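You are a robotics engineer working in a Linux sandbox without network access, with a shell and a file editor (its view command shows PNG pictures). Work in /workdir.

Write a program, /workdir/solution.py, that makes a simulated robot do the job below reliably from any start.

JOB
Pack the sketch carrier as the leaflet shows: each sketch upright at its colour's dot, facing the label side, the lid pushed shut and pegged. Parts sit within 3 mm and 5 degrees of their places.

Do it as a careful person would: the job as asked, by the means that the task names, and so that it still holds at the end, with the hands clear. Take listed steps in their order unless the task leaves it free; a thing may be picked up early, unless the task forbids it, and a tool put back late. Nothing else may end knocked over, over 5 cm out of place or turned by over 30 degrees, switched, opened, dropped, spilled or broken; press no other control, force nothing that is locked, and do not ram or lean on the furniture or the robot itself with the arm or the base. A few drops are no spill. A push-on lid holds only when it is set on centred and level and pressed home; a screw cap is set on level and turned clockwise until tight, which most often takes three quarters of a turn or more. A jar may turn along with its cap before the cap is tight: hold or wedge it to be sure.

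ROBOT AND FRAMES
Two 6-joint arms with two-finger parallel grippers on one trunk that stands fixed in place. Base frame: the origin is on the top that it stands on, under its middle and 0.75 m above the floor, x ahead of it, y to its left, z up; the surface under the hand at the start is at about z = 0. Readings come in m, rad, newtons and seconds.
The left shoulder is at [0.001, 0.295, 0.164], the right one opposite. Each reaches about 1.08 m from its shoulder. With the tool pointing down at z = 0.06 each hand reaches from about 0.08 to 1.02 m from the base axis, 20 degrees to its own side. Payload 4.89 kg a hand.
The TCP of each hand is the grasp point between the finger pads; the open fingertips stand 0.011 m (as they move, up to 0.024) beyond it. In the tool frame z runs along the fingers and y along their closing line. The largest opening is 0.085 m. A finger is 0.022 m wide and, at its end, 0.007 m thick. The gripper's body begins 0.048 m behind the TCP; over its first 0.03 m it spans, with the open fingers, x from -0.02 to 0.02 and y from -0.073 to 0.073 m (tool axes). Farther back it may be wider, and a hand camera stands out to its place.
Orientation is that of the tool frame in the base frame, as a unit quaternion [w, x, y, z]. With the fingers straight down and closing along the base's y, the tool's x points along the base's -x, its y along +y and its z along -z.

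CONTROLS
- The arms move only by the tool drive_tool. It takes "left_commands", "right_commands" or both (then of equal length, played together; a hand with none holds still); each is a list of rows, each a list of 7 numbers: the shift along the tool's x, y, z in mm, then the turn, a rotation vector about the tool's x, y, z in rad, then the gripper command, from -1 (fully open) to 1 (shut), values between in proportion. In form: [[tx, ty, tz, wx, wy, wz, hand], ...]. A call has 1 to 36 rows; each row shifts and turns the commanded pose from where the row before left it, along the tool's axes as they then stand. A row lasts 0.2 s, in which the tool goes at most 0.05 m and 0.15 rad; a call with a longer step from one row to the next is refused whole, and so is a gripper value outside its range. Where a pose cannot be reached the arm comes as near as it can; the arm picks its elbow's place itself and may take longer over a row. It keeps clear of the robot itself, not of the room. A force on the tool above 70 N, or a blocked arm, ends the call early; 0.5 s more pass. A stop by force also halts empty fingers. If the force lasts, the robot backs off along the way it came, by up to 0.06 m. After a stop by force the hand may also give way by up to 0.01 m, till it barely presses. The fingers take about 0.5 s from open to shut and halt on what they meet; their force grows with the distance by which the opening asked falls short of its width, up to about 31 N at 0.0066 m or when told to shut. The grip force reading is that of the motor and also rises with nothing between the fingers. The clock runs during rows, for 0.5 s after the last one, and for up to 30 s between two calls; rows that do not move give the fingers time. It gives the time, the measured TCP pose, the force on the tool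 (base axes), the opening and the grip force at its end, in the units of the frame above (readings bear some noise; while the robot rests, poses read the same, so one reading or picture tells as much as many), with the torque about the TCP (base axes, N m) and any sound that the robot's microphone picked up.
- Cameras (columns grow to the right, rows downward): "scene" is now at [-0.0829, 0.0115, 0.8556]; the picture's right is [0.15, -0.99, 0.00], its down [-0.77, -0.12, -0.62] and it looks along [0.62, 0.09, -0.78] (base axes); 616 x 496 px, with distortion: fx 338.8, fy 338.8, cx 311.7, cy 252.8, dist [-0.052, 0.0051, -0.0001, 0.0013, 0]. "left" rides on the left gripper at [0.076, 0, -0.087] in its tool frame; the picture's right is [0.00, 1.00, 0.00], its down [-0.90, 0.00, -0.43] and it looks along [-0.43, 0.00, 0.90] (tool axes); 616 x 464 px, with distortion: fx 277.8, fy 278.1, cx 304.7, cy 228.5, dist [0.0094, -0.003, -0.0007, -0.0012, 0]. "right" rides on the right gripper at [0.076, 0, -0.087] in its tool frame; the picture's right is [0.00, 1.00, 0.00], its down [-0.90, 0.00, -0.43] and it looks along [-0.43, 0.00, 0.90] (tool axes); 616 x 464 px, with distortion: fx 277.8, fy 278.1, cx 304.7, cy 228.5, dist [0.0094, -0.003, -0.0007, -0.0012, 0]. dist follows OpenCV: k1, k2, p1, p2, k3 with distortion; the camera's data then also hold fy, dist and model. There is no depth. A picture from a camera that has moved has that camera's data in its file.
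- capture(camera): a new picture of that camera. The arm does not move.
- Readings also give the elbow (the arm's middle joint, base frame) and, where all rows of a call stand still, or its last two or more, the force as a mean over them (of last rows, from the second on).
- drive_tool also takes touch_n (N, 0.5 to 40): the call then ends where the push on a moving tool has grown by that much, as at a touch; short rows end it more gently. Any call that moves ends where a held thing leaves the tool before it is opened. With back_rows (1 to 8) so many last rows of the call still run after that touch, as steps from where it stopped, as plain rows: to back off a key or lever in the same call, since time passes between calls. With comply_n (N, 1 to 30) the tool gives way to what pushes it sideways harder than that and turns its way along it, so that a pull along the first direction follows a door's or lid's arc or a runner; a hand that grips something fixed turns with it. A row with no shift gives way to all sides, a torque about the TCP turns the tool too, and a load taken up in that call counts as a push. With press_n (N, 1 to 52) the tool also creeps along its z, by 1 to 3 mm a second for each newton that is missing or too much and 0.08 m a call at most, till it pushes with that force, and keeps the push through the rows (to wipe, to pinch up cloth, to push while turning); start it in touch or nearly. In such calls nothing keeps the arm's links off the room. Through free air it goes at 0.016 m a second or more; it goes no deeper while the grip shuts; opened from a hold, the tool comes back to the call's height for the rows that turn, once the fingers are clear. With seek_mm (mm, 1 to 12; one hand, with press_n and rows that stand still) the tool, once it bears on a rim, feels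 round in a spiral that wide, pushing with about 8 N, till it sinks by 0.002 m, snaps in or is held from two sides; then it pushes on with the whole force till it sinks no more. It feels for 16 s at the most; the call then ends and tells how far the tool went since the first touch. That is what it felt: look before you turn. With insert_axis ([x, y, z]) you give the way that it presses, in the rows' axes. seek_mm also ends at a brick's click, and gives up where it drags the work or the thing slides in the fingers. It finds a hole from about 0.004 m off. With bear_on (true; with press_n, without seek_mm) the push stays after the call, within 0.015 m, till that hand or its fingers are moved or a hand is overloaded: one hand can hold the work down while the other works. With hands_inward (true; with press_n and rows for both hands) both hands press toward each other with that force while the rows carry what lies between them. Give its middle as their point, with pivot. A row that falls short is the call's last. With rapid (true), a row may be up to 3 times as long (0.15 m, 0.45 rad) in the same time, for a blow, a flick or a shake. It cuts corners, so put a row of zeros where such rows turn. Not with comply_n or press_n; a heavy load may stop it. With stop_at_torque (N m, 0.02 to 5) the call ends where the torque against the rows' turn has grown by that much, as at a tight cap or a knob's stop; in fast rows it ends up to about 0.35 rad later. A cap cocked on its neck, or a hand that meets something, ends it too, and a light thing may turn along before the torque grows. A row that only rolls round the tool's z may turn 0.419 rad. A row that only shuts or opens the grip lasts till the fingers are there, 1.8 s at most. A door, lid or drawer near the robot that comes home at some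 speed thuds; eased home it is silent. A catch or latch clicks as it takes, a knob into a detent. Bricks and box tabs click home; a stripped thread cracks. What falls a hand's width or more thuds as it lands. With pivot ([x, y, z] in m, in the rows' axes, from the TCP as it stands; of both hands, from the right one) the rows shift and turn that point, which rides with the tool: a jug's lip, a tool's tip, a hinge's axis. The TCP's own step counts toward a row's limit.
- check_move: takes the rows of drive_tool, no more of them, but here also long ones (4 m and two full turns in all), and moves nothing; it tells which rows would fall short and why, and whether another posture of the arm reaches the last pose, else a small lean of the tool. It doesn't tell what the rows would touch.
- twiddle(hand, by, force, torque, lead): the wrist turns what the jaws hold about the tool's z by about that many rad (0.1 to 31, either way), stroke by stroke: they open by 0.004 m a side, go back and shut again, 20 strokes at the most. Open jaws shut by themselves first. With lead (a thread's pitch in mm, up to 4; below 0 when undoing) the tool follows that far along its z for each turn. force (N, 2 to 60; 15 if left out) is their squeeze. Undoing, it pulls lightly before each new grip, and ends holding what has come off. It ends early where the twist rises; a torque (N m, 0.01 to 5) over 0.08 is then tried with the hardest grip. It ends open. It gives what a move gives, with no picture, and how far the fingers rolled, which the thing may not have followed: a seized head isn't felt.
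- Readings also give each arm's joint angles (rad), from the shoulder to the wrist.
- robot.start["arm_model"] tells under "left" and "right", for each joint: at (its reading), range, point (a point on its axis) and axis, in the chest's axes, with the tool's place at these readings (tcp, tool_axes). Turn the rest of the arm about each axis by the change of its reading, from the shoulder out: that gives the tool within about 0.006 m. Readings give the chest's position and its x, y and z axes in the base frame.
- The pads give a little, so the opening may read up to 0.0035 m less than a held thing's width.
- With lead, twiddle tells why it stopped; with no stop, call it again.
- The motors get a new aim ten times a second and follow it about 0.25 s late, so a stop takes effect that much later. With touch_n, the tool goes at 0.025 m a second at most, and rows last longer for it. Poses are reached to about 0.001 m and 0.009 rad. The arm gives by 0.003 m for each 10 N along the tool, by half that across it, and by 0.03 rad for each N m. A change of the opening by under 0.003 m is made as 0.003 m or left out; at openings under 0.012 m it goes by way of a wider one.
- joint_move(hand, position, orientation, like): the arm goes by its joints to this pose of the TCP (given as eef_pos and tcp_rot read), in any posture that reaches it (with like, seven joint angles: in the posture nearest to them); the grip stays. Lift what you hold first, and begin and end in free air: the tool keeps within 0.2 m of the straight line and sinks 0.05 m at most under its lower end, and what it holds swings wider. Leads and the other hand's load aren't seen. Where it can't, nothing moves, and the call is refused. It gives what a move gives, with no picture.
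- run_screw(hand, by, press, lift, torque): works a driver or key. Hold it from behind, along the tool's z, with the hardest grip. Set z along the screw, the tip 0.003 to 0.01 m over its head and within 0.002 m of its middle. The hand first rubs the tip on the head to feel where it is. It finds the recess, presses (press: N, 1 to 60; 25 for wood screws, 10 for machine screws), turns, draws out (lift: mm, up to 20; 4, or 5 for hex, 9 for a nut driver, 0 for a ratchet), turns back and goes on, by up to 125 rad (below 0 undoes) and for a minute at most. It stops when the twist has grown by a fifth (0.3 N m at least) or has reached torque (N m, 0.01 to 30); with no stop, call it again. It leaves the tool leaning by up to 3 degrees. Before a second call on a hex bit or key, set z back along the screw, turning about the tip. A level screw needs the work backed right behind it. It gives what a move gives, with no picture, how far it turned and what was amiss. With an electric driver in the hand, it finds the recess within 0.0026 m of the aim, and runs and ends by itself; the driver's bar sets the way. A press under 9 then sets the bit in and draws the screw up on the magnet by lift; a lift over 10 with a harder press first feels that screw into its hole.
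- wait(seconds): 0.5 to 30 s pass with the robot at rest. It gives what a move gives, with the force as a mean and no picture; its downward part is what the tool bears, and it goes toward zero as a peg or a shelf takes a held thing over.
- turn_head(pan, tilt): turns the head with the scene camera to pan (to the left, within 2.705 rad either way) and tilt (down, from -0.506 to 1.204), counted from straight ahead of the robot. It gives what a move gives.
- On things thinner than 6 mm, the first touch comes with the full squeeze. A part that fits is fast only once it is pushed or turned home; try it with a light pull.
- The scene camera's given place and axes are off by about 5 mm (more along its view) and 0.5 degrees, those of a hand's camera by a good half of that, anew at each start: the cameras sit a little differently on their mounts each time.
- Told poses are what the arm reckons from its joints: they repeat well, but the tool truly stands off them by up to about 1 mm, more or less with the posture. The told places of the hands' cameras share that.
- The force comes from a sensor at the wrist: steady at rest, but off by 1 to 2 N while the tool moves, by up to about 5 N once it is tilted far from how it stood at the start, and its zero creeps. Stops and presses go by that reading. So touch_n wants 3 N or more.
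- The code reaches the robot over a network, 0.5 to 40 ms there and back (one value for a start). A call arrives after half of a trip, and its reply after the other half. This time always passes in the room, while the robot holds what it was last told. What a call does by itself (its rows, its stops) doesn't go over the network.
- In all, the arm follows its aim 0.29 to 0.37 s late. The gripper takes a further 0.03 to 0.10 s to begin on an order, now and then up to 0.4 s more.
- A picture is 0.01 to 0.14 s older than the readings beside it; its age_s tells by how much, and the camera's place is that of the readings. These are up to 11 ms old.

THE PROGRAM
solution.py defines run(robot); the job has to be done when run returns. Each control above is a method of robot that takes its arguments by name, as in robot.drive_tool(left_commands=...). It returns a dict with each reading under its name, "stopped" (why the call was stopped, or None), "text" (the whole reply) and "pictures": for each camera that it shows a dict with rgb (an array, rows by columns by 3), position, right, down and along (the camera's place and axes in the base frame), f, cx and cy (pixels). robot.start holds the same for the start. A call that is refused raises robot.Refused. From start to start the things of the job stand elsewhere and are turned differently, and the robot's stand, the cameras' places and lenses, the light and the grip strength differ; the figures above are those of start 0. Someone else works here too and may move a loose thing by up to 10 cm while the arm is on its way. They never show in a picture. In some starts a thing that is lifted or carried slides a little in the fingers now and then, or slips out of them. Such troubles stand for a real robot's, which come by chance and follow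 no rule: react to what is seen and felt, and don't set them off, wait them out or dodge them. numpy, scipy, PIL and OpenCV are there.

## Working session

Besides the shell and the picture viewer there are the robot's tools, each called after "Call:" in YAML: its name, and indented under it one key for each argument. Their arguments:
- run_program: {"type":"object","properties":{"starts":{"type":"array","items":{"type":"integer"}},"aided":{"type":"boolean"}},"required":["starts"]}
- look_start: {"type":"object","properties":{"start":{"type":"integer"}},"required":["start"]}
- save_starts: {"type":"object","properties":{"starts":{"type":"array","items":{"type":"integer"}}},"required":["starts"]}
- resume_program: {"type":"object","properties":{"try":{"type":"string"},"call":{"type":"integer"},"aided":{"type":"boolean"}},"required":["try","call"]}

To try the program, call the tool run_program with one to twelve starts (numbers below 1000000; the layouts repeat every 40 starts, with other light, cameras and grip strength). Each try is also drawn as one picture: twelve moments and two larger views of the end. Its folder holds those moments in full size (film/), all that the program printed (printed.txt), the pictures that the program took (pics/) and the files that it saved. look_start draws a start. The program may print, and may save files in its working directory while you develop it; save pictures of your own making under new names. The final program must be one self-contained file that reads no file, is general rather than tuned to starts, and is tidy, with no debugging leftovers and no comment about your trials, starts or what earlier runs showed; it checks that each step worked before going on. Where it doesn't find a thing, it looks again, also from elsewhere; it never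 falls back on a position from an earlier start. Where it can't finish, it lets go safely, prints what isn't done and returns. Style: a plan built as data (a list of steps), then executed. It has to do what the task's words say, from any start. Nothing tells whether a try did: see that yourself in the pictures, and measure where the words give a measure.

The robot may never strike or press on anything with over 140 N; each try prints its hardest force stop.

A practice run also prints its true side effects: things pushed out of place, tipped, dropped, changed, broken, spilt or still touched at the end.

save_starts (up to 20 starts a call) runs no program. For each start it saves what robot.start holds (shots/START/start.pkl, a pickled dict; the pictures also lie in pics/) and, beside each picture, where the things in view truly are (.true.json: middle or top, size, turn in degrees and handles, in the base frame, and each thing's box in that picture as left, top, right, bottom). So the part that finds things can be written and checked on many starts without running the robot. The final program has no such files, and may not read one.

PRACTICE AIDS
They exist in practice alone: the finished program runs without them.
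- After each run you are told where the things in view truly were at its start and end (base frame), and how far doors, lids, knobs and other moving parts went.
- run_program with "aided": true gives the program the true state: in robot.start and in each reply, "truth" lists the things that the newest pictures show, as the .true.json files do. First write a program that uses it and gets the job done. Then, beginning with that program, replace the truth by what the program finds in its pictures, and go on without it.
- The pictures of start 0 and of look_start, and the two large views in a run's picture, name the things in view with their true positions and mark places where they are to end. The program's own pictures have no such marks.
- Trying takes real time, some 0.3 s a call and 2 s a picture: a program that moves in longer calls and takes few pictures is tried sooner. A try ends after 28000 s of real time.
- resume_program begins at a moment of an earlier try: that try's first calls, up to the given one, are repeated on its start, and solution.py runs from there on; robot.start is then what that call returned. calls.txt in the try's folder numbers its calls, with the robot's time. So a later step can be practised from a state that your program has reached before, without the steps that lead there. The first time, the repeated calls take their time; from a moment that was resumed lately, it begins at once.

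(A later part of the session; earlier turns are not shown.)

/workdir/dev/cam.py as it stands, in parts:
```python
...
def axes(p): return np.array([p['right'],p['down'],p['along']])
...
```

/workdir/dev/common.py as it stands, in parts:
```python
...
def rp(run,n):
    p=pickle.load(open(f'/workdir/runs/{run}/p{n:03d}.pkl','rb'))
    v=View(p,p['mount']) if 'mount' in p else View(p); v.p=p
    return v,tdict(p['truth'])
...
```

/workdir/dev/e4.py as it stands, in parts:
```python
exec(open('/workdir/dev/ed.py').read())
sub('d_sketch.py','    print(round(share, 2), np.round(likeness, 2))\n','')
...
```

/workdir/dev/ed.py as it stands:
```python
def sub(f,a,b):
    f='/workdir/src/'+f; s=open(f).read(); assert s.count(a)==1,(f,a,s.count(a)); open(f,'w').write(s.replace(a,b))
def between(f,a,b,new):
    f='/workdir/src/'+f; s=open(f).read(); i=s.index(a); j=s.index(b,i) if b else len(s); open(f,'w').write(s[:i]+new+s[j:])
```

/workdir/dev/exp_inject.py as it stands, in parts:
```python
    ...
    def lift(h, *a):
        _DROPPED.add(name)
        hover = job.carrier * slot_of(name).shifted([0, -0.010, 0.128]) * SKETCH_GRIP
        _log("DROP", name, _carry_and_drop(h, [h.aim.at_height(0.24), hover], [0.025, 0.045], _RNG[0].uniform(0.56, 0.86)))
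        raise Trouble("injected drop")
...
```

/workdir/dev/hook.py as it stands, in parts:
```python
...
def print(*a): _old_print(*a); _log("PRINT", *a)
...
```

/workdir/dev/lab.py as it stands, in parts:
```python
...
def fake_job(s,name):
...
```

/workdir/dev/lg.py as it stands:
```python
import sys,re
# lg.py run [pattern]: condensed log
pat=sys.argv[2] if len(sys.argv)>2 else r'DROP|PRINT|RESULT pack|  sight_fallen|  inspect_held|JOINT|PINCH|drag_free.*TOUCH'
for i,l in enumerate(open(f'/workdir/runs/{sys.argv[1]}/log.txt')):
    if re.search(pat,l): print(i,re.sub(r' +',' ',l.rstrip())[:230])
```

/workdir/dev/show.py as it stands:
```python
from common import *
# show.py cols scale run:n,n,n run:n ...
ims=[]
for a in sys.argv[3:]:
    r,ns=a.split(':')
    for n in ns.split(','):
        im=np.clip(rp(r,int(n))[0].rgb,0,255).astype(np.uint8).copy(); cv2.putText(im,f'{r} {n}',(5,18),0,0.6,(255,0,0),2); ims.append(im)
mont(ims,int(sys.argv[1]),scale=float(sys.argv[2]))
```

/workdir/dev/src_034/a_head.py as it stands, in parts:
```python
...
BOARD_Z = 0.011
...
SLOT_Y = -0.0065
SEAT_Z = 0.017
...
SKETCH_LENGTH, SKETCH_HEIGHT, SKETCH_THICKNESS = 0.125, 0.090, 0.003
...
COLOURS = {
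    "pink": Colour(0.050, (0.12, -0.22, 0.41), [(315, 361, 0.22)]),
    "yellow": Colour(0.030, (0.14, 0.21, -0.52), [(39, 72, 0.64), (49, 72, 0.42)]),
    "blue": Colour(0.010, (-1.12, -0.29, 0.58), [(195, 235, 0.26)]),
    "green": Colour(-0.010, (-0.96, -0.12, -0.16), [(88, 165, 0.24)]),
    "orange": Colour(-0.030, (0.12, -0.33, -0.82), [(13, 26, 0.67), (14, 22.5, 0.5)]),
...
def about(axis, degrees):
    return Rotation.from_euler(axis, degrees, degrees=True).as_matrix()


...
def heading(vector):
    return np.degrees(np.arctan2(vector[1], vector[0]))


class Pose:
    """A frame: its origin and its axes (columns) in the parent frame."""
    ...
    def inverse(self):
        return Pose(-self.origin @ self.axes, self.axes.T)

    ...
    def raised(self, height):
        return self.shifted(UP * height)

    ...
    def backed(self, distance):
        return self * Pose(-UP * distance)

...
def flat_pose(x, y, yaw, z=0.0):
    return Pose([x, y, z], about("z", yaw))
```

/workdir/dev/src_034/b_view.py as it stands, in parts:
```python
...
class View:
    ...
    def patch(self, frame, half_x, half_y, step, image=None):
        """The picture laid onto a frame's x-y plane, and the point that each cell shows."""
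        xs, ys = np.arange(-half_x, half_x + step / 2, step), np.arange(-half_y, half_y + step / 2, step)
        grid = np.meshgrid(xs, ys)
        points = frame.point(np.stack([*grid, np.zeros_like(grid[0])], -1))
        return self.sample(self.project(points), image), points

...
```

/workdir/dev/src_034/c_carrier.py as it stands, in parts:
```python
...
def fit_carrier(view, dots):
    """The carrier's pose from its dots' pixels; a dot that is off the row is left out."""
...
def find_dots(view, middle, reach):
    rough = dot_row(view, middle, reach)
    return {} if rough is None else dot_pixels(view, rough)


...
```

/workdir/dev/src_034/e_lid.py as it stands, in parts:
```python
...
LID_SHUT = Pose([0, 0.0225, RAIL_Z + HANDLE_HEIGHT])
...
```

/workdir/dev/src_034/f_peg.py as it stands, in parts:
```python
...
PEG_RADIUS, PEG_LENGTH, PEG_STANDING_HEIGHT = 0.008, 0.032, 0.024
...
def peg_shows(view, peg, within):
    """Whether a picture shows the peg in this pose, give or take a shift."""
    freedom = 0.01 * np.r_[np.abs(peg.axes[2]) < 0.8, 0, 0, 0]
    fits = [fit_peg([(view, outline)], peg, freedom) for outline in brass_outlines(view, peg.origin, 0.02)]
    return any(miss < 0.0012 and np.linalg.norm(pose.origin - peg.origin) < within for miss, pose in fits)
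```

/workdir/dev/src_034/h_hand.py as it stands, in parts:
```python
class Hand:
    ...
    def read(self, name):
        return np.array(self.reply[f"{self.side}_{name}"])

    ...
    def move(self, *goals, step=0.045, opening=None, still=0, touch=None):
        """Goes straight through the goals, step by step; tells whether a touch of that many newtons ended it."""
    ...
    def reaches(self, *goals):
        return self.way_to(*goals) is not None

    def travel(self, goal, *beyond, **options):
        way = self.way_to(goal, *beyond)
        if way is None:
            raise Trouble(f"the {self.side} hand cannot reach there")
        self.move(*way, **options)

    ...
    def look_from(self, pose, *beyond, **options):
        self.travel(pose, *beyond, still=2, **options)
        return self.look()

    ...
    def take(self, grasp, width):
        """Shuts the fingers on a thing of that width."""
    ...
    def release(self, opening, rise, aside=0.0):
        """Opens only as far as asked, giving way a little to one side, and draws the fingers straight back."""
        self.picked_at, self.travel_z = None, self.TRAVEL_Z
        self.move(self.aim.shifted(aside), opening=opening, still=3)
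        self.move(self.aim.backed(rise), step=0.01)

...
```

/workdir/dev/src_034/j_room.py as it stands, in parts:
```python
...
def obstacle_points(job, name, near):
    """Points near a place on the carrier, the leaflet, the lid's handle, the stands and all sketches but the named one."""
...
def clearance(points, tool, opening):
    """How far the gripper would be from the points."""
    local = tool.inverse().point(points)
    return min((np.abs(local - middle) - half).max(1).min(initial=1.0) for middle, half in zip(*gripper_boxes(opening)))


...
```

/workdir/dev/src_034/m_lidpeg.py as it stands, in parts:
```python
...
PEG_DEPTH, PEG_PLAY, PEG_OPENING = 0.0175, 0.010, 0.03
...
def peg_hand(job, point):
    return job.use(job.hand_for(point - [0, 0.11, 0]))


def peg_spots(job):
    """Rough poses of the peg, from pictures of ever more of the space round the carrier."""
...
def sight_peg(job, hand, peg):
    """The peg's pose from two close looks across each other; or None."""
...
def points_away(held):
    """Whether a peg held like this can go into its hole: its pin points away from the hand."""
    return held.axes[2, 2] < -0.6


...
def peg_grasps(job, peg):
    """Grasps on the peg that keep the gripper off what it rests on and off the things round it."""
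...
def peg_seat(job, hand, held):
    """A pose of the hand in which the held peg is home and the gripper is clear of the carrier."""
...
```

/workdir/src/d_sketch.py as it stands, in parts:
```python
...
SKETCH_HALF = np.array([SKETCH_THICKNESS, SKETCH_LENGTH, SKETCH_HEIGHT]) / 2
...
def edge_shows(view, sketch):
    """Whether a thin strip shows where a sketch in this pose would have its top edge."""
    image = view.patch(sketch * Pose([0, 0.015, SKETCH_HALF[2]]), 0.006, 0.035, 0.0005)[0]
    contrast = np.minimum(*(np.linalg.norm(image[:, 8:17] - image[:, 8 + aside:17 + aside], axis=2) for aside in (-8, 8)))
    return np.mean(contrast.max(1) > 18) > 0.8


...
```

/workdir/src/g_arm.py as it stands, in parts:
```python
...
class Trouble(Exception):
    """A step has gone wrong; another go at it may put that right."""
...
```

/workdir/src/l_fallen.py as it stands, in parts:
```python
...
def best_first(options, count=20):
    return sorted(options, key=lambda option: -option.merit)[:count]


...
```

```bash
cd /workdir; python3 dev/lg.py 036_start53 '' | sed -n '/pack the yellow/,/pack the green/p' | cut -c1-190 | head -70; cd dev; python3 show.py 3 0.8 036_start53:21,22,23,27,28,33
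```

```text
68 ===== pack the yellow sketch
69  PIC 19 scene sketch_spots/pictures/scene TRUTH
70  spot_sketch yellow [503.3 416.1 56. ]
71  83.3 r locate_standing/sight_standing/park [ 360. -340. 380.] e[ 0.3 -0.2 -0.3] r[0.2 0. 0.3] F[0. 0.8 0.5] gap60.8
72  86.2 l take_standing/locate_standing/sight_standing [413.3 386.1 210. ] e[ 0. -0.2 0. ] r[ 0.2 0. -0.1] F[-0.4 0.2 0.2] gap14.4
73  PIC 20 left take_standing/locate_standing/sight_standing TRUTH
74  find_sketch [499.9 404.7 56. ] y-179.6 t1.6,0.0
75  89.1 l take_standing/locate_standing [599.9 374.7 210. ] e[ 0.2 -0.4 0.1] r[ 0.2 0. -0.1] F[-0.1 -0.2 0.3] gap14.4
76  PIC 21 left take_standing/locate_standing TRUTH
77  91.0 l take_standing [500.9 404.7 166. ] e[-0.2 0.1 0. ] r[ 0. -0.2 0. ] F[-0.2 0.4 0.1] gap40.3
78  91.9 l take_standing/take/reach_for [500.9 404.7 131. ] e[-0.1 -0. -0.2] r[0. 0. 0.] F[-0.1 -0.1 0.4] gap40.3
79  93.6 l take_standing/take/reach_for [500.9 404.7 106. ] e[ 0. -0. -0.1] r[0. 0.2 0. ] F[ 0. -0.1 0.3] gap40.3
80  95.3 l take_standing/take [500.9 404.7 106. ] e[-0.2 -0. 0. ] r[0. 0.2 0. ] F[-0.3 -0.3 0.7] gap2.9
81  97.2 l take_standing/lift [500.9 404.7 240. ] e[-0.1 -0.3 -0.1] r[0. 0.2 0. ] F[-0.9 0.1 -0.7] gap2.9
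82  99.9 l insert_sketch/watch_carrier [597. 40.1 240. ] e[ 0. -0.4 -0.3] r[0.1 0.1 0. ] F[-0.3 -0.5 -0.4] gap0.0 stopped in row 13 (left hand): the held thing left the tool; the commanded p
83 PRINT pack the yellow sketch: it slipped out of the left hand
84  101.6 l clear_hands/clear/release [597. 39.7 239.7] e[0. 0.2 0. ] r[0. 0. 0.] F[-0.5 -0.3 -0.3] gap9.9
85  103.3 l clear_hands/clear/release [597.1 39.6 279.7] e[0. 0.5 0.2] r[0. 0. 0.] F[-0.2 -0.8 -0.5] gap9.9
86  106.7 l clear_hands/clear/park [360. 340. 380.] e[-0.1 -1. 0.1] r[ 0. -0.2 -0.2] F[-0.1 -0.2 -0.4] gap9.9
87  110.6 l sketch_is_packed/watch_carrier [596.9 56.6 240. ] e[0.4 0.8 0.2] r[-0.1 0.1 0. ] F[ 0. -0.5 0. ] gap9.9
88  PIC 22 left sketch_is_packed/watch_carrier TRUTH
89  fit_carrier 6 [565.6 55.3 0. ] y0.4 t0.0,0.0
90  edge contrast 24
91  edge_shows True
92 ===== pack the blue sketch
93  PIC 23 scene sketch_spots/pictures/scene TRUTH
94  spot_sketch blue [ 509.8 -165.1 56. ] | [1595.7 158.2 56. ] | [ -3.7 291.9 56. ] | [ 114.3 -271.9 56. ] | [ 15.3 -19.8 56. ] | [ -13. -505. 56.] | [1386.2 -742.1 56. ]
95  114.3 l locate_standing/sight_standing/park [360. 340. 380.] e[-0.7 -0.4 0.3] r[-0.2 -0. 0.4] F[-0.3 -0.3 -0.6] gap9.9
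96  117.6 r take_standing/locate_standing/sight_standing [ 419.8 -195.1 210. ] e[-0.8 0.1 -0.2] r[0.2 0. 0.3] F[0. 0.2 0.7] gap14.4
97  PIC 24 right take_standing/locate_standing/sight_standing TRUTH
98  find_sketch [ 501.5 -169.7 56. ] y-179.8 t1.5,0.0
99  120.5 r take_standing/locate_standing [ 601.5 -199.7 210. ] e[ 0.3 0.2 -0.2] r[0.2 0. 0.3] F[-0.5 0.1 0.6] gap14.4
100  PIC 25 right take_standing/locate_standing TRUTH
101  122.4 r take_standing [ 502.5 -169.7 166. ] e[-0.3 0. 0. ] r[0.2 0. 0.1] F[-0.6 -0.5 1.1] gap40.3
102  123.3 r take_standing/take/reach_for [ 502.5 -169.7 131. ] e[-0.3 0. 0. ] r[0.2 0. 0.1] F[ 0.7 -0.6 0.3] gap40.3
103  125.2 r take_standing/take/reach_for [ 502.5 -169.7 106. ] e[ 0. 0. -0.4] r[0.2 0. 0.1] F[-0.5 -0.8 0.3] gap40.3
104  127.1 r take_standing/take [ 502.5 -169.7 106. ] e[-0.5 0. -0.5] r[-0.4 0.2 -0. ] F[-2. -0.9 0.5] gap3.2
105  128.9 r take_standing/lift [ 502.5 -169.7 240. ] e[-0.4 0. -0.7] r[-0.5 -0. 0.1] F[-0.1 0. -0.6] gap2.9
106  131.5 r insert_sketch/watch_carrier [575.7 38.9 240. ] e[ 0.2 0.4 -0.1] r[-0.1 0.1 -0.1] F[-0.2 -0.2 0. ] gap2.9
107  PIC 26 right insert_sketch/watch_carrier TRUTH
108  fit_carrier 6 [567.2 56. 0. ] y0.4 t0.0,0.0
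109  held_sketch [575.8 39.5 190.7] y0.3 t-0.1,0.5 d[-0. 0.3 0.8]
110  132.7 r insert_sketch/lower_into_slot [577.2 52.8 226.2] e[ 0.2 -0.5 0.2] r[-0.1 0. -0.1] F[-0.3 -0.3 -0.1] gap2.9
111  134.5 r insert_sketch/lower_into_slot [577.2 52.8 209.7] e[ 0.3 -0.1 -0.5] r[-0.1 0. -0.1] F[-0.5 -0.1 0.6] gap2.9
112  135.8 r insert_sketch/lower_into_slot [577.2 49.8 209.7] e[ 0.7 0.7 -0.6] r[-0.1 0. -0.1] F[ 0. -0.7 0.2] gap2.9
113  138.5 r insert_sketch/lower_into_slot [577.2 49.8 190.2] e[ 0.6 0.2 -0. ] r[-0. 0.1 -0.2] F[-0.9 -0.7 0.8] gap2.9
114  142.2 r insert_sketch/lower_into_slot [577.2 49.8 119.2] e[ 0.4 -0.3 1. ] r[-0.1 0. -0.2] F[-0.9 -0.3 0.1] gap2.9
115  144.1 r insert_sketch/lower_into_slot [577.2 49.8 107.2] e[ 0.5 -0.5 4.6] r[ 0.1 0. -0.1] F[ 0.4 -0.5 1. ] gap2.9 TOUCH
116  145.6 r insert_sketch/release [576.5 49.3 111.8] e[-0. -0.3 -0.4] r[-0. 0.2 -0. ] F[-0.2 -0.5 -0.3] gap6.1
117  147.1 r insert_sketch/release [576.5 49.6 151.8] e[ 0. -0.5 -0.4] r[-0. 0.2 -0. ] F[0.3 0.1 0.3] gap6.1
118  148.7 r [576.5 49.4 171.6] e[0.1 0. 0. ] r[-0. 0.1 -0.2] F[-0.1 -0.3 -0.1] gap60.5
119  150.2 r sketch_is_packed/watch_carrier [577.2 56.1 240. ] e[-0.4 0.2 -0.2] r[-0.1 -0.1 -0.1] F[-0.4 0.5 0. ] gap60.5
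120  PIC 27 right sketch_is_packed/watch_carrier TRUTH
121  fit_carrier 6 [567.1 56.5 0. ] y0.4 t0.0,0.0
122  edge contrast 100
123  edge_shows True
124 ===== pack the green sketch
```

View /workdir/dev/m.png

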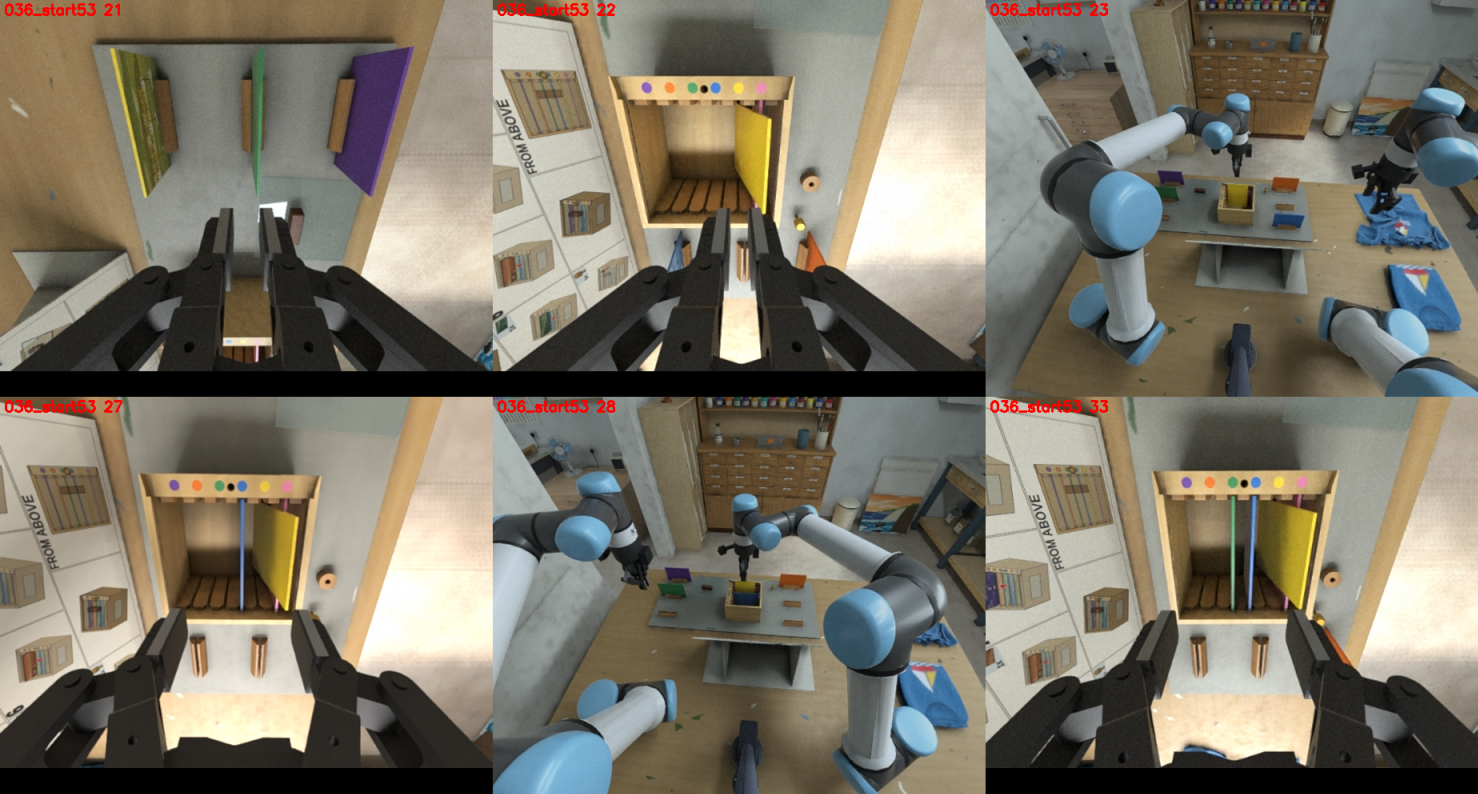

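```bash
cd /workdir; cat dev/exp_inject.py; cat src/c_carrier.py | head -60; grep -h "left the tool" runs/0[23]*/log.txt | grep -v "^PRINT" | cut -c1-150 | awk '{print $2,$3,$(NF-12),$(NF-11),$(NF-10),$(NF-9),$(NF-8)}' | sort | uniq -c | sort -rn | head -30
```

```text
def _carry_and_drop(h, goals, steps, share):
    poses = [h.aim]
    for g, s in zip(goals, steps):
        poses += next(ways(poses[-1], g, s))
    n = max(3, int(round(share * (len(poses) - 1))))
    poses = poses[:n + 3]
    rows = []
    for i, (a, b) in enumerate(zip(poses, poses[1:])):
        r = a.inverse() * b
        rows.append([*(1000 * r.origin), *turn_of(r.axes), 1.0 if i < n else 0.75])
    rows += [[0] * 6 + [0.75]] * 3
    h.reply = h.robot.drive_tool(**{f"{h.side}_commands": np.array(rows, float).tolist()})
    h.aim, h.opening, h.picked_at = h.pose, 0.02, None
    return n, len(poses)
_old_take = take_standing
SEED = 0; _DROPPED = set(); _RNG = []
def take_standing(job, name):
    if name in _DROPPED: return _old_take(job, name)
    if not _RNG: _RNG.append(np.random.default_rng(int(abs(job.left.mount[0]) * 1e9) + SEED))
    old = Hand.lift
    def lift(h, *a):
        _DROPPED.add(name)
        hover = job.carrier * slot_of(name).shifted([0, -0.010, 0.128]) * SKETCH_GRIP
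        _log("DROP", name, _carry_and_drop(h, [h.aim.at_height(0.24), hover], [0.025, 0.045], _RNG[0].uniform(0.56, 0.86)))
        raise Trouble("injected drop")
    Hand.lift = lift
    try: return _old_take(job, name)
    finally: Hand.lift = old
GOES, ROUNDS = 3, 2
PLAN = [s for s in PLAN if "lid" not in s.what]
_oc = carry_out
def carry_out(job, step):
    ok = _oc(job, step); _log("RESULT", step.what, ok)
    return ok
# ---------------------------------------------------------------- finding the carrier

def dot_place(name):
    return np.array([COLOURS[name].slot, DOT_Y, RAIL_Z])


def dot_row(view, middle, reach):
    """The carrier's rough pose, from the best row of coloured dots within reach of middle."""
    step = 0.001
    image, points = view.patch(Pose([middle[0], middle[1], RAIL_Z]), reach, reach, step)
    image = logged(image)
    contrast = cv2.filter2D(image, -1, ring(0, 2.5)) - cv2.filter2D(image, -1, ring(5.5, 7.5))
    scores, spots = {}, {}
    for name, colour in COLOURS.items():
        tint = np.array(colour.tint, np.float32)
        amount = contrast @ tint / (tint @ tint)
        rest = np.linalg.norm(contrast - amount[..., None] * tint, axis=2) / np.linalg.norm(tint)
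        match = np.minimum(amount, 1) - rest
        spots[name] = [points[tuple(place)] for place in peaks(match, 0.15, 12)]
        scores[name] = np.clip(cv2.dilate(match, np.ones((3, 3))) / 0.5, 0, 1)
    best, best_score = None, 2.6
    for first, second in itertools.combinations(COLOURS, 2):
        apart = COLOURS[first].slot - COLOURS[second].slot
        for a, b in itertools.product(spots[first], spots[second]):
            if abs(np.linalg.norm(a - b) - apart) > 0.0015 + 0.03 * apart:
                continue
            axes = about("z", heading(a - b))
            pose = Pose((a + b - axes @ (dot_place(first) + dot_place(second))) / 2, axes)
            cells = np.round((pose.point([dot_place(name) for name in COLOURS]) - points[0, 0]) / step).astype(int)
            if cells[:, :2].min() < 0 or cells[:, :2].max() >= len(image):
                continue
            score = sum(scores[name][cell[1], cell[0]] for name, cell in zip(COLOURS, cells)) + apart
            if score > best_score:
                best, best_score = pose, score
    return best


def disc_centre(view, frame, radius, tint):
    """The middle of a disc of the given tint near the frame's origin, or None if it is not whole."""
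    step = 0.00025
    image, points = view.patch(frame, radius + 0.005, radius + 0.005, step)
    centre = frame.origin
    for _ in range(4):
        distance = np.linalg.norm(points - centre, axis=2)
        around = np.median(image[(distance > radius + 0.0012) & (distance < radius + 0.0028)], 0)
        within = np.median(image[distance < radius * 0.6], 0)
        change, seen = within - around, logged(within) - logged(around)
        if np.linalg.norm(change) < 12 or unit(seen) @ unit(np.array(tint)) < 0.7:
            return None
        share = (image - around) @ change / (change @ change)
        stray = np.linalg.norm(image - around - share[..., None] * change, axis=2) / np.linalg.norm(change)
        weight = np.clip((share - 0.3) / 0.4, 0, 1) * (distance < radius + 0.0012) * (stray < 0.6)
        if weight.sum() < 10:
            return None
        centre = np.tensordot(weight, points, 2) / weight.sum()
        if np.linalg.norm(centre - frame.origin) > 0.003:
            return None
    size = np.sqrt(weight.sum() / np.pi) * step
    return centre if abs(size / radius - 1) < 0.12 else None

      1 r take_standing/lift ] F[0.3 0.1 0.1] gap0.0
      1 r take_sketch/take_fallen/tilt_and_pinch r[0. 0.6 0.3] F[1.1 0.4
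      1 r take_sketch/take_fallen/tilt_and_pinch r[ 0.2 0.7 -0.2] F[1.1
      1 r pinch_fallen/tip_up_and_pinch -0.1 -0.3] F[ 0.9 -0.3
      1 r peg_lid/take_peg/lift F[ 0.1 -0.6 0.6] gap0.0
      1 r peg_lid/take_peg/lift 0.1] F[-0.4 -0.2 0.4] gap0.0
      1 r peg_lid/lift F[-0.6 0.1 -0.6] gap0.0 stopped
      1 r peg_lid/lift 0.1 -0.7 -0.9] gap0.0 stopped
      1 r peg_lid/lift -0.5 0. ] gap0.0 stopped
      1 r lift 0.6] gap0.0 stopped in row
      1 l take_sketch/take_fallen/tilt_and_pinch r[ 0.4 -0.2 -0.5] F[-0.1
      1 l take_sketch/take_fallen/tilt_and_pinch 0.5 -0.1 0.3] F[ 0.3
      1 l take_sketch/take_fallen/tilt_and_pinch -0.4 0.1] F[ 0.1 -0.7
      1 l lift gap0.0 stopped in row 7
      1 l inspect_held 0.8 -1.5] gap0.0 stopped in
      1 l insert_sketch/watch_carrier 0. ] F[-0.3 -0.5 -0.4]
      1 l clear_hands/clear 0. -0.3 -0.7] gap0.0 stopped
```

```bash
cd /workdir; grep -H "gap0.0" runs/0*/log.txt | grep -E "left the tool|lift |watch_carrier" | grep -v -E "/0(1[89]|2[0-4]|3[1235])_" | sed -E 's/ e\[.*gap/ gap/; s/\/log.txt//' | cut -c1-150 | head -50; grep -l "slipped" runs/0*/printed.txt | wc -l
```

```text
runs/015_start1: 242.5 l pack_sketch/insert_sketch/watch_carrier [526.6  35.8 240. ] gap0.0 stopped in row 9 (left hand): the held thing left the tool
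runs/015_start10:  91.5 l pack_sketch/take_sketch/lift [502.4 353.5 240. ] gap0.0 stopped in row 5 (left hand): the held thing left the tool; the comm
runs/015_start7: 268.7 l shut_lid/slide_lid_in/lift [587.9 204.9 240. ] gap0.0 stopped in row 8 (left hand): the held thing left the tool; the command
runs/017_start21: 205.4 r pack_sketch/take_sketch/lift [ 623.  -270.6  240. ] gap0.0 stopped in row 6 (right hand): the held thing left the tool; the 
runs/017_start22: 199.7 r pack_sketch/insert_sketch/watch_carrier [487.  -12.4 240. ] gap0.0 stopped in row 7 (right hand): the held thing left the to
runs/017_start23:  91.1 l pack_sketch/take_sketch/lift [501.8 255.7 240. ] gap0.0 stopped in row 5 (left hand): the held thing left the tool; the comm
runs/017_start23: 230.2 r pack_sketch/take_sketch/lift [ 722.2 -320.7  240. ] gap0.0 stopped in row 5 (right hand): the held thing left the tool; the 
runs/030_start30: 378.9 r peg_lid/lift [621.4 -69.4 240. ] gap0.0 stopped in row 5 (right hand): the held thing left the tool; the commanded pose is n
runs/030_start37: 358.6 r peg_lid/lift [ 688.2 -156.4  240. ] gap0.0 stopped in row 5 (right hand): the held thing left the tool; the commanded pose i
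runs/030_start39: 357.0 r peg_lid/lift [653.4 -45.2 240. ] gap0.0 stopped in row 8 (right hand): the held thing left the tool; the commanded pose is n
runs/034_start23: 640.3 l lift [543.8 208.3 290. ] gap0.0 stopped in row 7 (left hand): the held thing left the tool; the commanded pose is now the  
runs/034_start23: 746.9 l inspect_held [599.5 151.2 242.7] gap0.0 stopped in row 13 (left hand): the held thing left the tool; the commanded pose is n
runs/036_start39: 210.2 r take_standing/lift [ 621.4 -220.4  240. ] gap0.0 stopped in row 5 (right hand): the held thing left the tool; the commanded 
runs/036_start53:  99.9 l insert_sketch/watch_carrier [597.   40.1 240. ] gap0.0 stopped in row 13 (left hand): the held thing left the tool; the comm
runs/036_start53: 370.1 l clear_hands/clear [565.4 244.2  75. ] gap0.0 stopped in row 6 (left hand): the held thing left the tool; the commanded pose 
runs/036_start64: 371.2 r peg_lid/take_peg/lift [660.5 -75.2 240. ] gap0.0 stopped in row 8 (right hand): the held thing left the tool; the commanded 
runs/036_start64: 620.9 r peg_lid/take_peg/lift [717.4 -90.8 240. ] gap0.0 stopped in row 9 (right hand): the held thing left the tool; the commanded 
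21
```

```bash
cd /workdir/dev; cat > t2.py <<'E'
from common import *
import re
def score(view, sketch):
    image = view.patch(sketch * Pose([0, 0.015, SKETCH_HALF[2]]), 0.006, 0.035, 0.0005)[0]
    left, middle, right = (image[:, 8 + aside:17 + aside] for aside in (-8, 0, 8))
    old=np.minimum(np.linalg.norm(middle-left,axis=2),np.linalg.norm(middle-right,axis=2))
    new=np.min([np.linalg.norm(middle - left - share * (right - left), axis=2) for share in np.linspace(0, 1, 21)], 0)
    return np.percentile(old.max(1),20),np.percentile(new.max(1),20)
out=[]
for f in sorted(glob.glob('/workdir/runs/03[0456]_*/log.txt')):
    run=f.split('/')[-2]; name=None; n=None
    for l in open(f):
        m=re.match(r'===== pack the (\w+)',l)
        if m: name=m[1]
        if l.startswith('   PIC'): n=int(l.split()[1])
        if 'edge_shows' in l:
            v,T=rp(run,n)
            if abs(v.p['tcp'][0][2]-0.24)>0.01: continue
            c=fit_carrier(v,find_dots(v,v.p['tcp'][0]+[0,0.06,0],0.09))
            if c is None: continue
            s=c*Pose([COLOURS[name].slot, SLOT_Y, SEAT_Z + SKETCH_HEIGHT / 2])
            out.append((*score(v,s),run,n,name,l.split()[-1]))
T=sorted([o for o in out if o[-1]=='True'],key=lambda o:o[1]); F=sorted([o for o in out if o[-1]!='True'],key=lambda o:-o[1])
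print(len(T),len(F))
for o in T[:10]+F[:5]: print('%.0f %.0f'%o[:2],*o[2:])
E
python3 t2.py
```

```text
62 32
24 7 036_start53 22 yellow True
47 47 035_start5 102 green True
52 52 035_start2 82 green True
66 66 036_start61 33 green True
71 71 036_start62 33 green True
71 71 036_start70 33 green True
72 72 036_start63 33 green True
72 72 036_start49 33 green True
72 72 036_start39 28 blue True
73 73 036_start61 38 orange True
3 3 035_start13 77 green False
5 2 035_start5 173 orange False
3 2 035_start13 120 yellow False
4 2 035_start5 106 orange False
5 2 035_start5 91 green False
```

```bash
cd /workdir; cp -r src dev/src_036; cat dev/ed.py; cat > dev/e1.py <<'E'
exec(open('dev/ed.py').read())
sub('src/d_sketch.py','''    contrast = np.minimum(*(np.linalg.norm(image[:, 8:17] - image[:, 8 + aside:17 + aside], axis=2) for aside in (-8, 8)))
    return np.mean(contrast.max(1) > 18) > 0.8''','''    left, middle, right = (image[:, first:first + 9] for first in (0, 8, 16))
    contrast = np.linalg.norm(middle - np.linspace(left, right, 21), axis=3).min(0)
    return np.mean(contrast.max(1) > 20) > 0.8''')
sub('src/d_sketch.py','Whether a thin strip shows where a sketch in this pose would have its top edge.','Whether a thin strip, unlike any blend of what is beside it, shows where a sketch in this pose would have its top edge.')
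E
python3 dev/e1.py; grep -n "def edge_shows" -A8 src/d_sketch.py
```

```text
def sub(f,a,b):
    f='/workdir/src/'+f; s=open(f).read(); assert s.count(a)==1,(f,a,s.count(a)); open(f,'w').write(s.replace(a,b))
def between(f,a,b,new):
    f='/workdir/src/'+f; s=open(f).read(); i=s.index(a); j=s.index(b,i) if b else len(s); open(f,'w').write(s[:i]+new+s[j:])
200:def edge_shows(view, sketch):
201-    """Whether a thin strip shows where a sketch in this pose would have its top edge."""
202-    image = view.patch(sketch * Pose([0, 0.015, SKETCH_HALF[2]]), 0.006, 0.035, 0.0005)[0]
203-    contrast = np.minimum(*(np.linalg.norm(image[:, 8:17] - image[:, 8 + aside:17 + aside], axis=2) for aside in (-8, 8)))
204-    return np.mean(contrast.max(1) > 18) > 0.8
205-
206-
207-def strip_steps(view, pixel, half_width, kind):
208-    """Rows near a pixel where a strip down the picture begins (1), ends (-1) or changes (0), and how clearly."""Traceback (most recent call last):
  File "/workdir/dev/e1.py", line 2, in <module>
    sub('src/d_sketch.py','''    contrast = np.minimum(*(np.linalg.norm(image[:, 8:17] - image[:, 8 + aside:17 + aside], axis=2) for aside in (-8, 8)))
    ~~~^^^^^^^^^^^^^^^^^^^^^^^^^^^^^^^^^^^^^^^^^^^^^^^^^^^^^^^^^^^^^^^^^^^^^^^^^^^^^^^^^^^^^^^^^^^^^^^^^^^^^^^^^^^^^^^^^^^^^^^^^^^^^^^^^^^^^^^^^^^^^^^^
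        return np.mean(contrast.max(1) > 18) > 0.8''','''    left, middle, right = (image[:, first:first + 9] for first in (0, 8, 16))
        ^^^^^^^^^^^^^^^^^^^^^^^^^^^^^^^^^^^^^^^^^^^^^^^^^^^^^^^^^^^^^^^^^^^^^^^^^^^^^^^^^^^^^^^^^^^^^^^^^^^^^^^^^^^^^^^^^^^^^^^^^^^^^^
        contrast = np.linalg.norm(middle - np.linspace(left, right, 21), axis=3).min(0)
        ^^^^^^^^^^^^^^^^^^^^^^^^^^^^^^^^^^^^^^^^^^^^^^^^^^^^^^^^^^^^^^^^^^^^^^^^^^^^^^^
        return np.mean(contrast.max(1) > 20) > 0.8''')
        ^^^^^^^^^^^^^^^^^^^^^^^^^^^^^^^^^^^^^^^^^^^^^^
  File "<string>", line 2, in sub
FileNotFoundError: [Errno 2] No such file or directory: '/workdir/src/src/d_sketch.py'
```

```bash
cd /workdir; sed -i "s#'src/d_sketch#'d_sketch#" dev/e1.py; python3 dev/e1.py; cat > dev/e1.py <<'E'
exec(open('dev/ed.py').read())
between('m_lidpeg.py','def locate_peg(job):','def peg_seat(','''def peg_bed(job, hand, grasp):
    """A pose in which the hand lays the held peg beside the carrier, with its head toward this hand's side; or None."""
    obstacles = obstacle_points(job, None, job.carrier.origin)
    for aside, turn in itertools.product((0.14, 0.165, 0.19), (0, 20, -20, 40, -40)):
        place = job.carrier.origin + [-0.015, aside * hand.outward, BOARD_Z + PEG_RADIUS]
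        lying = Pose(place, about("z", 90 * hand.outward + turn) @ about("y", 90))
        pose = min((lying * flat_pose(0, 0, roll) * grasp.held.inverse() for roll in range(0, 360, 3)), key=lambda pose: pose.axes[2, 2])
        if clearance(obstacles, pose, grasp.opening) > 0.003 and hand.reaches(pose):
            return pose
    return None


def peg_grasp(job, hand, peg):
    """The best grasp from which the peg can go into its hole, or be laid down for such a grasp; or None."""
    for grasp in best_first(peg_grasps(job, peg), 100):
        if hand.reaches(grasp.pose.backed(0.1), grasp.pose) and (points_away(grasp.held) or peg_bed(job, hand, grasp) is not None):
            return grasp
    return None


def locate_peg(job):
    """A hand that stands ready to take the peg, and its grasp."""
    for peg in peg_spots(job):
        for _ in range(3):
            hand = peg_hand(job, peg.origin)
            peg = sight_peg(job, hand, peg)
            grasp = None if peg is None else peg_grasp(job, hand, peg)
            if grasp is None:
                break
            if peg_shows(hand.look_from(grasp.pose.backed(0.1), grasp.pose, opening=grasp.opening), peg, 0.004):
                return hand, grasp
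    raise Trouble("it doesn't show where it can be taken")


def lay_peg_down(job, hand, grasp):
    bed = peg_bed(job, hand, grasp)
    if bed is None:
        raise Trouble("it can't be laid down")
    hand.travel(bed.raised(0.015))
    hand.move(bed.raised(-0.003), step=0.002, touch=3)
    hand.release(grasp.opening, 0.03)


def take_peg(job):
    """Gives the hand that has the peg, and the peg's pose in its frame."""
    for _ in range(3):
        hand, grasp = locate_peg(job)
        job.tried.append(grasp.pose)
        hand.take(grasp.pose, grasp.opening - PEG_PLAY)
        job.tried.pop()
        hand.lift()
        if points_away(grasp.held):
            return hand, grasp.held
        lay_peg_down(job, hand, grasp)
    raise Trouble("it can't be turned upright")


''')
E
python3 dev/e1.py; cd dev; cat > t1.py <<'E'
from lab import *
from multiprocessing import Pool
def one(k):
    rng=np.random.default_rng(k); s=int(rng.choice([0,1,2,3,5,6,8,10,12,13,21,23,24,27]))
    job=fake_job(s,'purple'); job.packed.add('purple'); job.carrier=job.carrier*flat_pose(0.007,-0.005,rng.uniform(-3,3)); job.lid=job.carrier*LID_SHUT
    for h in (job.left,job.right): h.arm.leaflet_x=job.carrier.origin[0]-0.3
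    p=job.carrier.origin+[rng.uniform(0.09,0.18),rng.uniform(-0.18,0.06),0.019]
    peg=Pose(p,about('z',rng.uniform(-180,180))@about('y',90))
    txt=f'{s} c{job.carrier.origin[:2]*1000} rel {(p-job.carrier.origin)[:2]*1000} head {heading(peg.axes[:,2]):.0f}'
    for i in range(3):
        h=peg_hand(job,peg.origin); g=peg_grasp(job,h,peg)
        if g is None: return txt+' NO GRASP'
        txt+=f' | {h.side[0]} m{g.merit*1000:.1f} o{g.opening*1000:.0f}'
        if points_away(g.held):
            try: peg_seat(job,h,g.held)
            except Trouble: return txt+' NO SEAT'
            return txt+f' ok{i}'
        peg=peg_bed(job,h,g)*g.held; txt+=f' bed {(peg.origin-job.carrier.origin)[:2]*1000} {heading(peg.axes[:,2]):.0f}'
    return txt+' LOOP'
np.set_printoptions(precision=0)
with Pool(8) as P: R=P.map(one,range(96))
import collections; print(collections.Counter(r.split()[-1] for r in R))
for r in R:
    if not r.endswith('ok0'): print(r)
E
nproc; time python3 t1.py | head -70
```

```text
2
Counter({'ok2': 57, 'ok1': 25, 'ok0': 9, 'GRASP': 5})
23 c[575. -99.] rel [  94. -176.] head 113 | r m10.0 o26 bed [ -15. -190.] -90 | r m10.1 o26 bed [ -15. -140.] -90 | r m12.8 o26 ok2
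8 c[475. -99.] rel [103.  48.] head -68 | r m-11.5 o42 bed [ -15. -165.] -90 | r m10.1 o26 bed [ -15. -140.] -90 | r m12.8 o26 ok2
23 c[575. -99.] rel [ 163. -158.] head 36 | r m6.5 o26 bed [ -15. -190.] -90 | r m10.1 o26 bed [ -15. -140.] -90 | r m12.8 o26 ok2
23 c[575. -99.] rel [162. -40.] head -146 | r m8.3 o26 bed [ -15. -190.] -90 | r m10.1 o26 bed [ -15. -140.] -90 | r m12.8 o26 ok2
21 c[475. -49.] rel [ 178. -161.] head 39 | r m7.1 o26 bed [ -15. -190.] -90 | r m10.1 o26 bed [ -15. -140.] -90 | r m12.8 o26 ok2
13 c[575.  51.] rel [ 136. -111.] head -161 | r m9.7 o26 bed [ -15. -140.] -90 | r m12.8 o26 ok1
8 c[475. -99.] rel [123. -90.] head 175 | r m7.9 o26 bed [ -15. -190.] -90 | r m10.1 o26 bed [ -15. -140.] -90 | r m12.8 o26 ok2
27 c[525.  51.] rel [ 160. -126.] head -72 | r m9.0 o26 bed [ -15. -140.] -90 | r m12.8 o26 ok1
21 c[475. -49.] rel [119.   9.] head 133 | r m-7.8 o42 bed [ -15. -165.] -90 | r m10.1 o26 bed [ -15. -140.] -90 | r m12.8 o26 ok2
6 c[525.   1.] rel [144.   7.] head 78 | r m8.1 o42 bed [ -15. -165.] -90 | r m10.1 o26 bed [ -15. -140.] -90 | r m12.8 o26 ok2
21 c[475. -49.] rel [ 165. -144.] head 5 | r m8.2 o26 bed [ -15. -190.] -90 | r m10.1 o26 bed [ -15. -140.] -90 | r m12.8 o26 ok2
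1 c[575.  51.] rel [ 144. -173.] head -127 | r m-50.1 o26 bed [ -15. -140.] -90 | r m12.8 o26 ok1
12 c[525.   1.] rel [ 107. -137.] head -54 | r m9.9 o26 bed [ -15. -140.] -90 | r m12.8 o26 ok1
2 c[475.   1.] rel [153.  26.] head 51 | r m7.4 o42 bed [ -15. -165.] -90 | r m10.1 o26 bed [ -15. -140.] -90 | r m12.8 o26 ok2
27 c[525.  51.] rel [ 121. -169.] head 26 | r m6.6 o42 bed [ -15. -165.] -90 | r m10.1 o26 bed [ -15. -140.] -90 | r m12.8 o26 ok2
10 c[575.   1.] rel [ 98. -96.] head 44 | r m0.5 o42 bed [ -15. -165.] -90 | r m10.1 o26 bed [ -15. -140.] -90 | r m12.8 o26 ok2
24 c[575.  51.] rel [ 115. -160.] head 169 | r m9.7 o26 bed [ -15. -190.] -90 | r m10.1 o26 bed [ -15. -140.] -90 | r m12.8 o26 ok2
12 c[525.   1.] rel [ 115. -166.] head -68 | r m10.0 o26 bed [ -15. -140.] -90 | r m12.8 o26 ok1
24 c[575.  51.] rel [101. -55.] head -33 | r m-11.6 o26 bed [ -15. -140.] -90 | r m12.8 o26 ok1
5 c[525.   1.] rel [ 154. -159.] head 47 | r m5.5 o26 bed [ -15. -190.] -90 | r m10.1 o26 bed [ -15. -140.] -90 | r m12.8 o26 ok2
0 c[525.   1.] rel [ 102. -153.] head 55 | r m9.9 o26 bed [ -15. -190.] -90 | r m10.1 o26 bed [ -15. -140.] -90 | r m12.8 o26 ok2
6 c[525.   1.] rel [142. -58.] head 23 | r m4.2 o26 bed [ -15. -140.] -90 | r m12.8 o26 ok1
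10 c[575.   1.] rel [109. -92.] head -179 | r m2.1 o26 bed [ -15. -190.] -50 | r m9.3 o26 bed [ -15. -140.] -90 | r m12.8 o26 ok2
24 c[575.  51.] rel [96. -9.] head 113 NO GRASP
0 c[525.   1.] rel [ 101. -102.] head 155 | r m3.3 o26 bed [ -15. -190.] -50 | r m9.3 o26 bed [ -15. -140.] -90 | r m12.8 o26 ok2
13 c[575.  51.] rel [ 159. -172.] head -162 | r m-5.3 o42 bed [ -15. -165.] -90 | r m10.1 o26 bed [ -15. -140.] -90 | r m12.8 o26 ok2
1 c[575.  51.] rel [ 98. -38.] head 102 | r m-37.6 o42 bed [ -15. -165.] -90 | r m10.1 o26 bed [ -15. -140.] -90 | r m12.8 o26 ok2
10 c[575.   1.] rel [151. -67.] head 64 | r m8.2 o42 bed [ -15. -165.] -90 | r m10.1 o26 bed [ -15. -140.] -90 | r m12.8 o26 ok2
24 c[575.  51.] rel [ 124. -102.] head 67 | r m8.2 o42 bed [ -15. -165.] -90 | r m10.1 o26 bed [ -15. -140.] -90 | r m12.8 o26 ok2
24 c[575.  51.] rel [ 172. -119.] head 32 | r m7.6 o26 bed [ -15. -190.] -90 | r m10.1 o26 bed [ -15. -140.] -90 | r m12.8 o26 ok2
0 c[525.   1.] rel [112. -24.] head -6 | r m-2.4 o26 bed [ -15. -140.] -90 | r m12.8 o26 ok1
1 c[575.  51.] rel [174.  47.] head -145 | r m-0.8 o26 bed [ -15. -140.] -90 | r m12.8 o26 ok1
6 c[525.   1.] rel [170. -83.] head 66 | r m7.9 o26 bed [ -15. -190.] -90 | r m10.1 o26 bed [ -15. -140.] -90 | r m12.8 o26 ok2
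2 c[475.   1.] rel [ 96. -11.] head -65 | r m-61.0 o42 bed [ -15. -165.] -90 | r m10.1 o26 bed [ -15. -140.] -90 | r m12.8 o26 ok2
3 c[525.   1.] rel [155. -28.] head 156 | r m9.3 o26 bed [ -15. -190.] -90 | r m10.1 o26 bed [ -15. -140.] -90 | r m12.8 o26 ok2
27 c[525.  51.] rel [ 102. -106.] head 29 | r m4.8 o42 bed [ -15. -165.] -90 | r m10.1 o26 bed [ -15. -140.] -90 | r m12.8 o26 ok2
10 c[575.   1.] rel [ 175. -166.] head 69 | r m7.5 o26 bed [ -15. -190.] -90 | r m10.1 o26 bed [ -15. -140.] -90 | r m12.8 o26 ok2
13 c[575.  51.] rel [101.  18.] head 126 NO GRASP
1 c[575.  51.] rel [167. -13.] head -146 | r m7.8 o26 bed [ -15. -190.] -90 | r m10.1 o26 bed [ -15. -140.] -90 | r m12.8 o26 ok2
10 c[575.   1.] rel [92. 21.] head 31 NO GRASP
13 c[575.  51.] rel [127.  53.] head -122 | r m-1.3 o42 bed [ -15. -165.] -90 | r m10.1 o26 bed [ -15. -140.] -90 | r m12.8 o26 ok2
24 c[575.  51.] rel [159.  15.] head 4 | r m8.8 o26 bed [ -15. -140.] -90 | r m12.8 o26 ok1
10 c[575.   1.] rel [115. -31.] head 156 | r m-4.5 o26 bed [ -15. -190.] -50 | r m9.3 o26 bed [ -15. -140.] -90 | r m12.8 o26 ok2
1 c[575.  51.] rel [ 132. -155.] head 168 | r m8.4 o42 bed [ -15. -165.] -90 | r m10.1 o26 bed [ -15. -140.] -90 | r m12.8 o26 ok2
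1 c[575.  51.] rel [136. -13.] head 55 | r m-1.2 o42 bed [ -15. -165.] -90 | r m10.1 o26 bed [ -15. -140.] -90 | r m12.8 o26 ok2
0 c[525.   1.] rel [125. -30.] head 56 | r m-6.8 o42 bed [ -15. -165.] -90 | r m10.1 o26 bed [ -15. -140.] -90 | r m12.8 o26 ok2
21 c[475. -49.] rel [139.  54.] head -95 | r m8.1 o42 bed [ -15. -165.] -90 | r m10.1 o26 bed [ -15. -140.] -90 | r m12.8 o26 ok2
6 c[525.   1.] rel [ 113. -127.] head 103 | r m10.0 o26 bed [ -15. -190.] -90 | r m10.1 o26 bed [ -15. -140.] -90 | r m12.8 o26 ok2
27 c[525.  51.] rel [ 137. -178.] head 18 | r m-11.8 o42 bed [ -15. -165.] -90 | r m10.1 o26 bed [ -15. -140.] -90 | r m12.8 o26 ok2
21 c[475. -49.] rel [120.  44.] head -142 | r m-5.5 o26 bed [ -15. -190.] -90 | r m10.1 o26 bed [ -15. -140.] -90 | r m12.8 o26 ok2
5 c[525.   1.] rel [ 97. -41.] head -149 | r m-62.0 o26 bed [ -15. -190.] -90 | r m10.1 o26 bed [ -15. -140.] -90 | r m12.8 o26 ok2
27 c[525.  51.] rel [ 110. -125.] head -3 | r m6.3 o26 bed [ -15. -140.] -90 | r m12.8 o26 ok1
6 c[525.   1.] rel [178.  -6.] head 16 | r m6.4 o42 bed [ -15. -165.] -90 | r m10.1 o26 bed [ -15. -140.] -90 | r m12.8 o26 ok2
0 c[525.   1.] rel [166. -98.] head -38 | r m8.3 o26 bed [ -15. -140.] -90 | r m12.8 o26 ok1
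10 c[575.   1.] rel [ 112. -130.] head 124 | r m9.9 o26 bed [ -15. -190.] -90 | r m10.1 o26 bed [ -15. -140.] -90 | r m12.8 o26 ok2
2 c[475.   1.] rel [95. 58.] head 131 NO GRASP
6 c[525.   1.] rel [150. -10.] head -24 | r m9.7 o26 bed [ -15. -140.] -90 | r m12.8 o26 ok1
8 c[475. -99.] rel [ 160. -111.] head 70 | r m9.0 o26 bed [ -15. -190.] -90 | r m10.1 o26 bed [ -15. -140.] -90 | r m12.8 o26 ok2
8 c[475. -99.] rel [108. -59.] head -108 | r m-7.0 o42 bed [ -15. -165.] -70 | r m10.0 o26 bed [ -15. -140.] -90 | r m12.8 o26 ok2
10 c[575.   1.] rel [  96. -104.] head 129 | r m3.4 o26 bed [ -15. -190.] -130 | r m9.9 o26 bed [ -15. -140.] -90 | r m12.8 o26 ok2
2 c[475.   1.] rel [ 124. -125.] head 159 | r m9.8 o26 bed [ -15. -190.] -90 | r m10.1 o26 bed [ -15. -140.] -90 | r m12.8 o26 ok2
27 c[525.  51.] rel [ 97. -30.] head -10 | r m-12.4 o26 bed [ -15. -140.] -90 | r m12.8 o26 ok1
21 c[475. -49.] rel [ 136. -109.] head 35 | r m8.3 o42 bed [ -15. -165.] -90 | r m10.1 o26 bed [ -15. -140.] -90 | r m12.8 o26 ok2
8 c[475. -99.] rel [151. -30.] head 171 | r m9.6 o26 bed [ -15. -190.] -90 | r m10.1 o26 bed [ -15. -140.] -90 | r m12.8 o26 ok2
0 c[525.   1.] rel [168.  -4.] head -8 | r m7.9 o26 bed [ -15. -140.] -90 | r m12.8 o26 ok1
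13 c[575.  51.] rel [119.  52.] head 87 | r m1.9 o42 bed [ -15. -165.] -90 | r m10.1 o26 bed [ -15. -140.] -90 | r m12.8 o26 ok2
27 c[525.  51.] rel [158. -28.] head -106 | r m7.3 o26 bed [ -15. -140.] -90 | r m12.8 o26 ok1
27 c[525.  51.] rel [ 111. -153.] head 78 | r m10.0 o26 bed [ -15. -190.] -90 | r m10.1 o26 bed [ -15. -140.] -90 | r m12.8 o26 ok2
23 c[575. -99.] rel [114.  56.] head -101 | r m-1.5 o42 bed [ -15. -165.] -70 | r m10.0 o26 bed [ -15. -140.] -90 | r m12.8 o26 ok2
real	7m48.193s
user	15m19.312s
sys	0m1.101s
```

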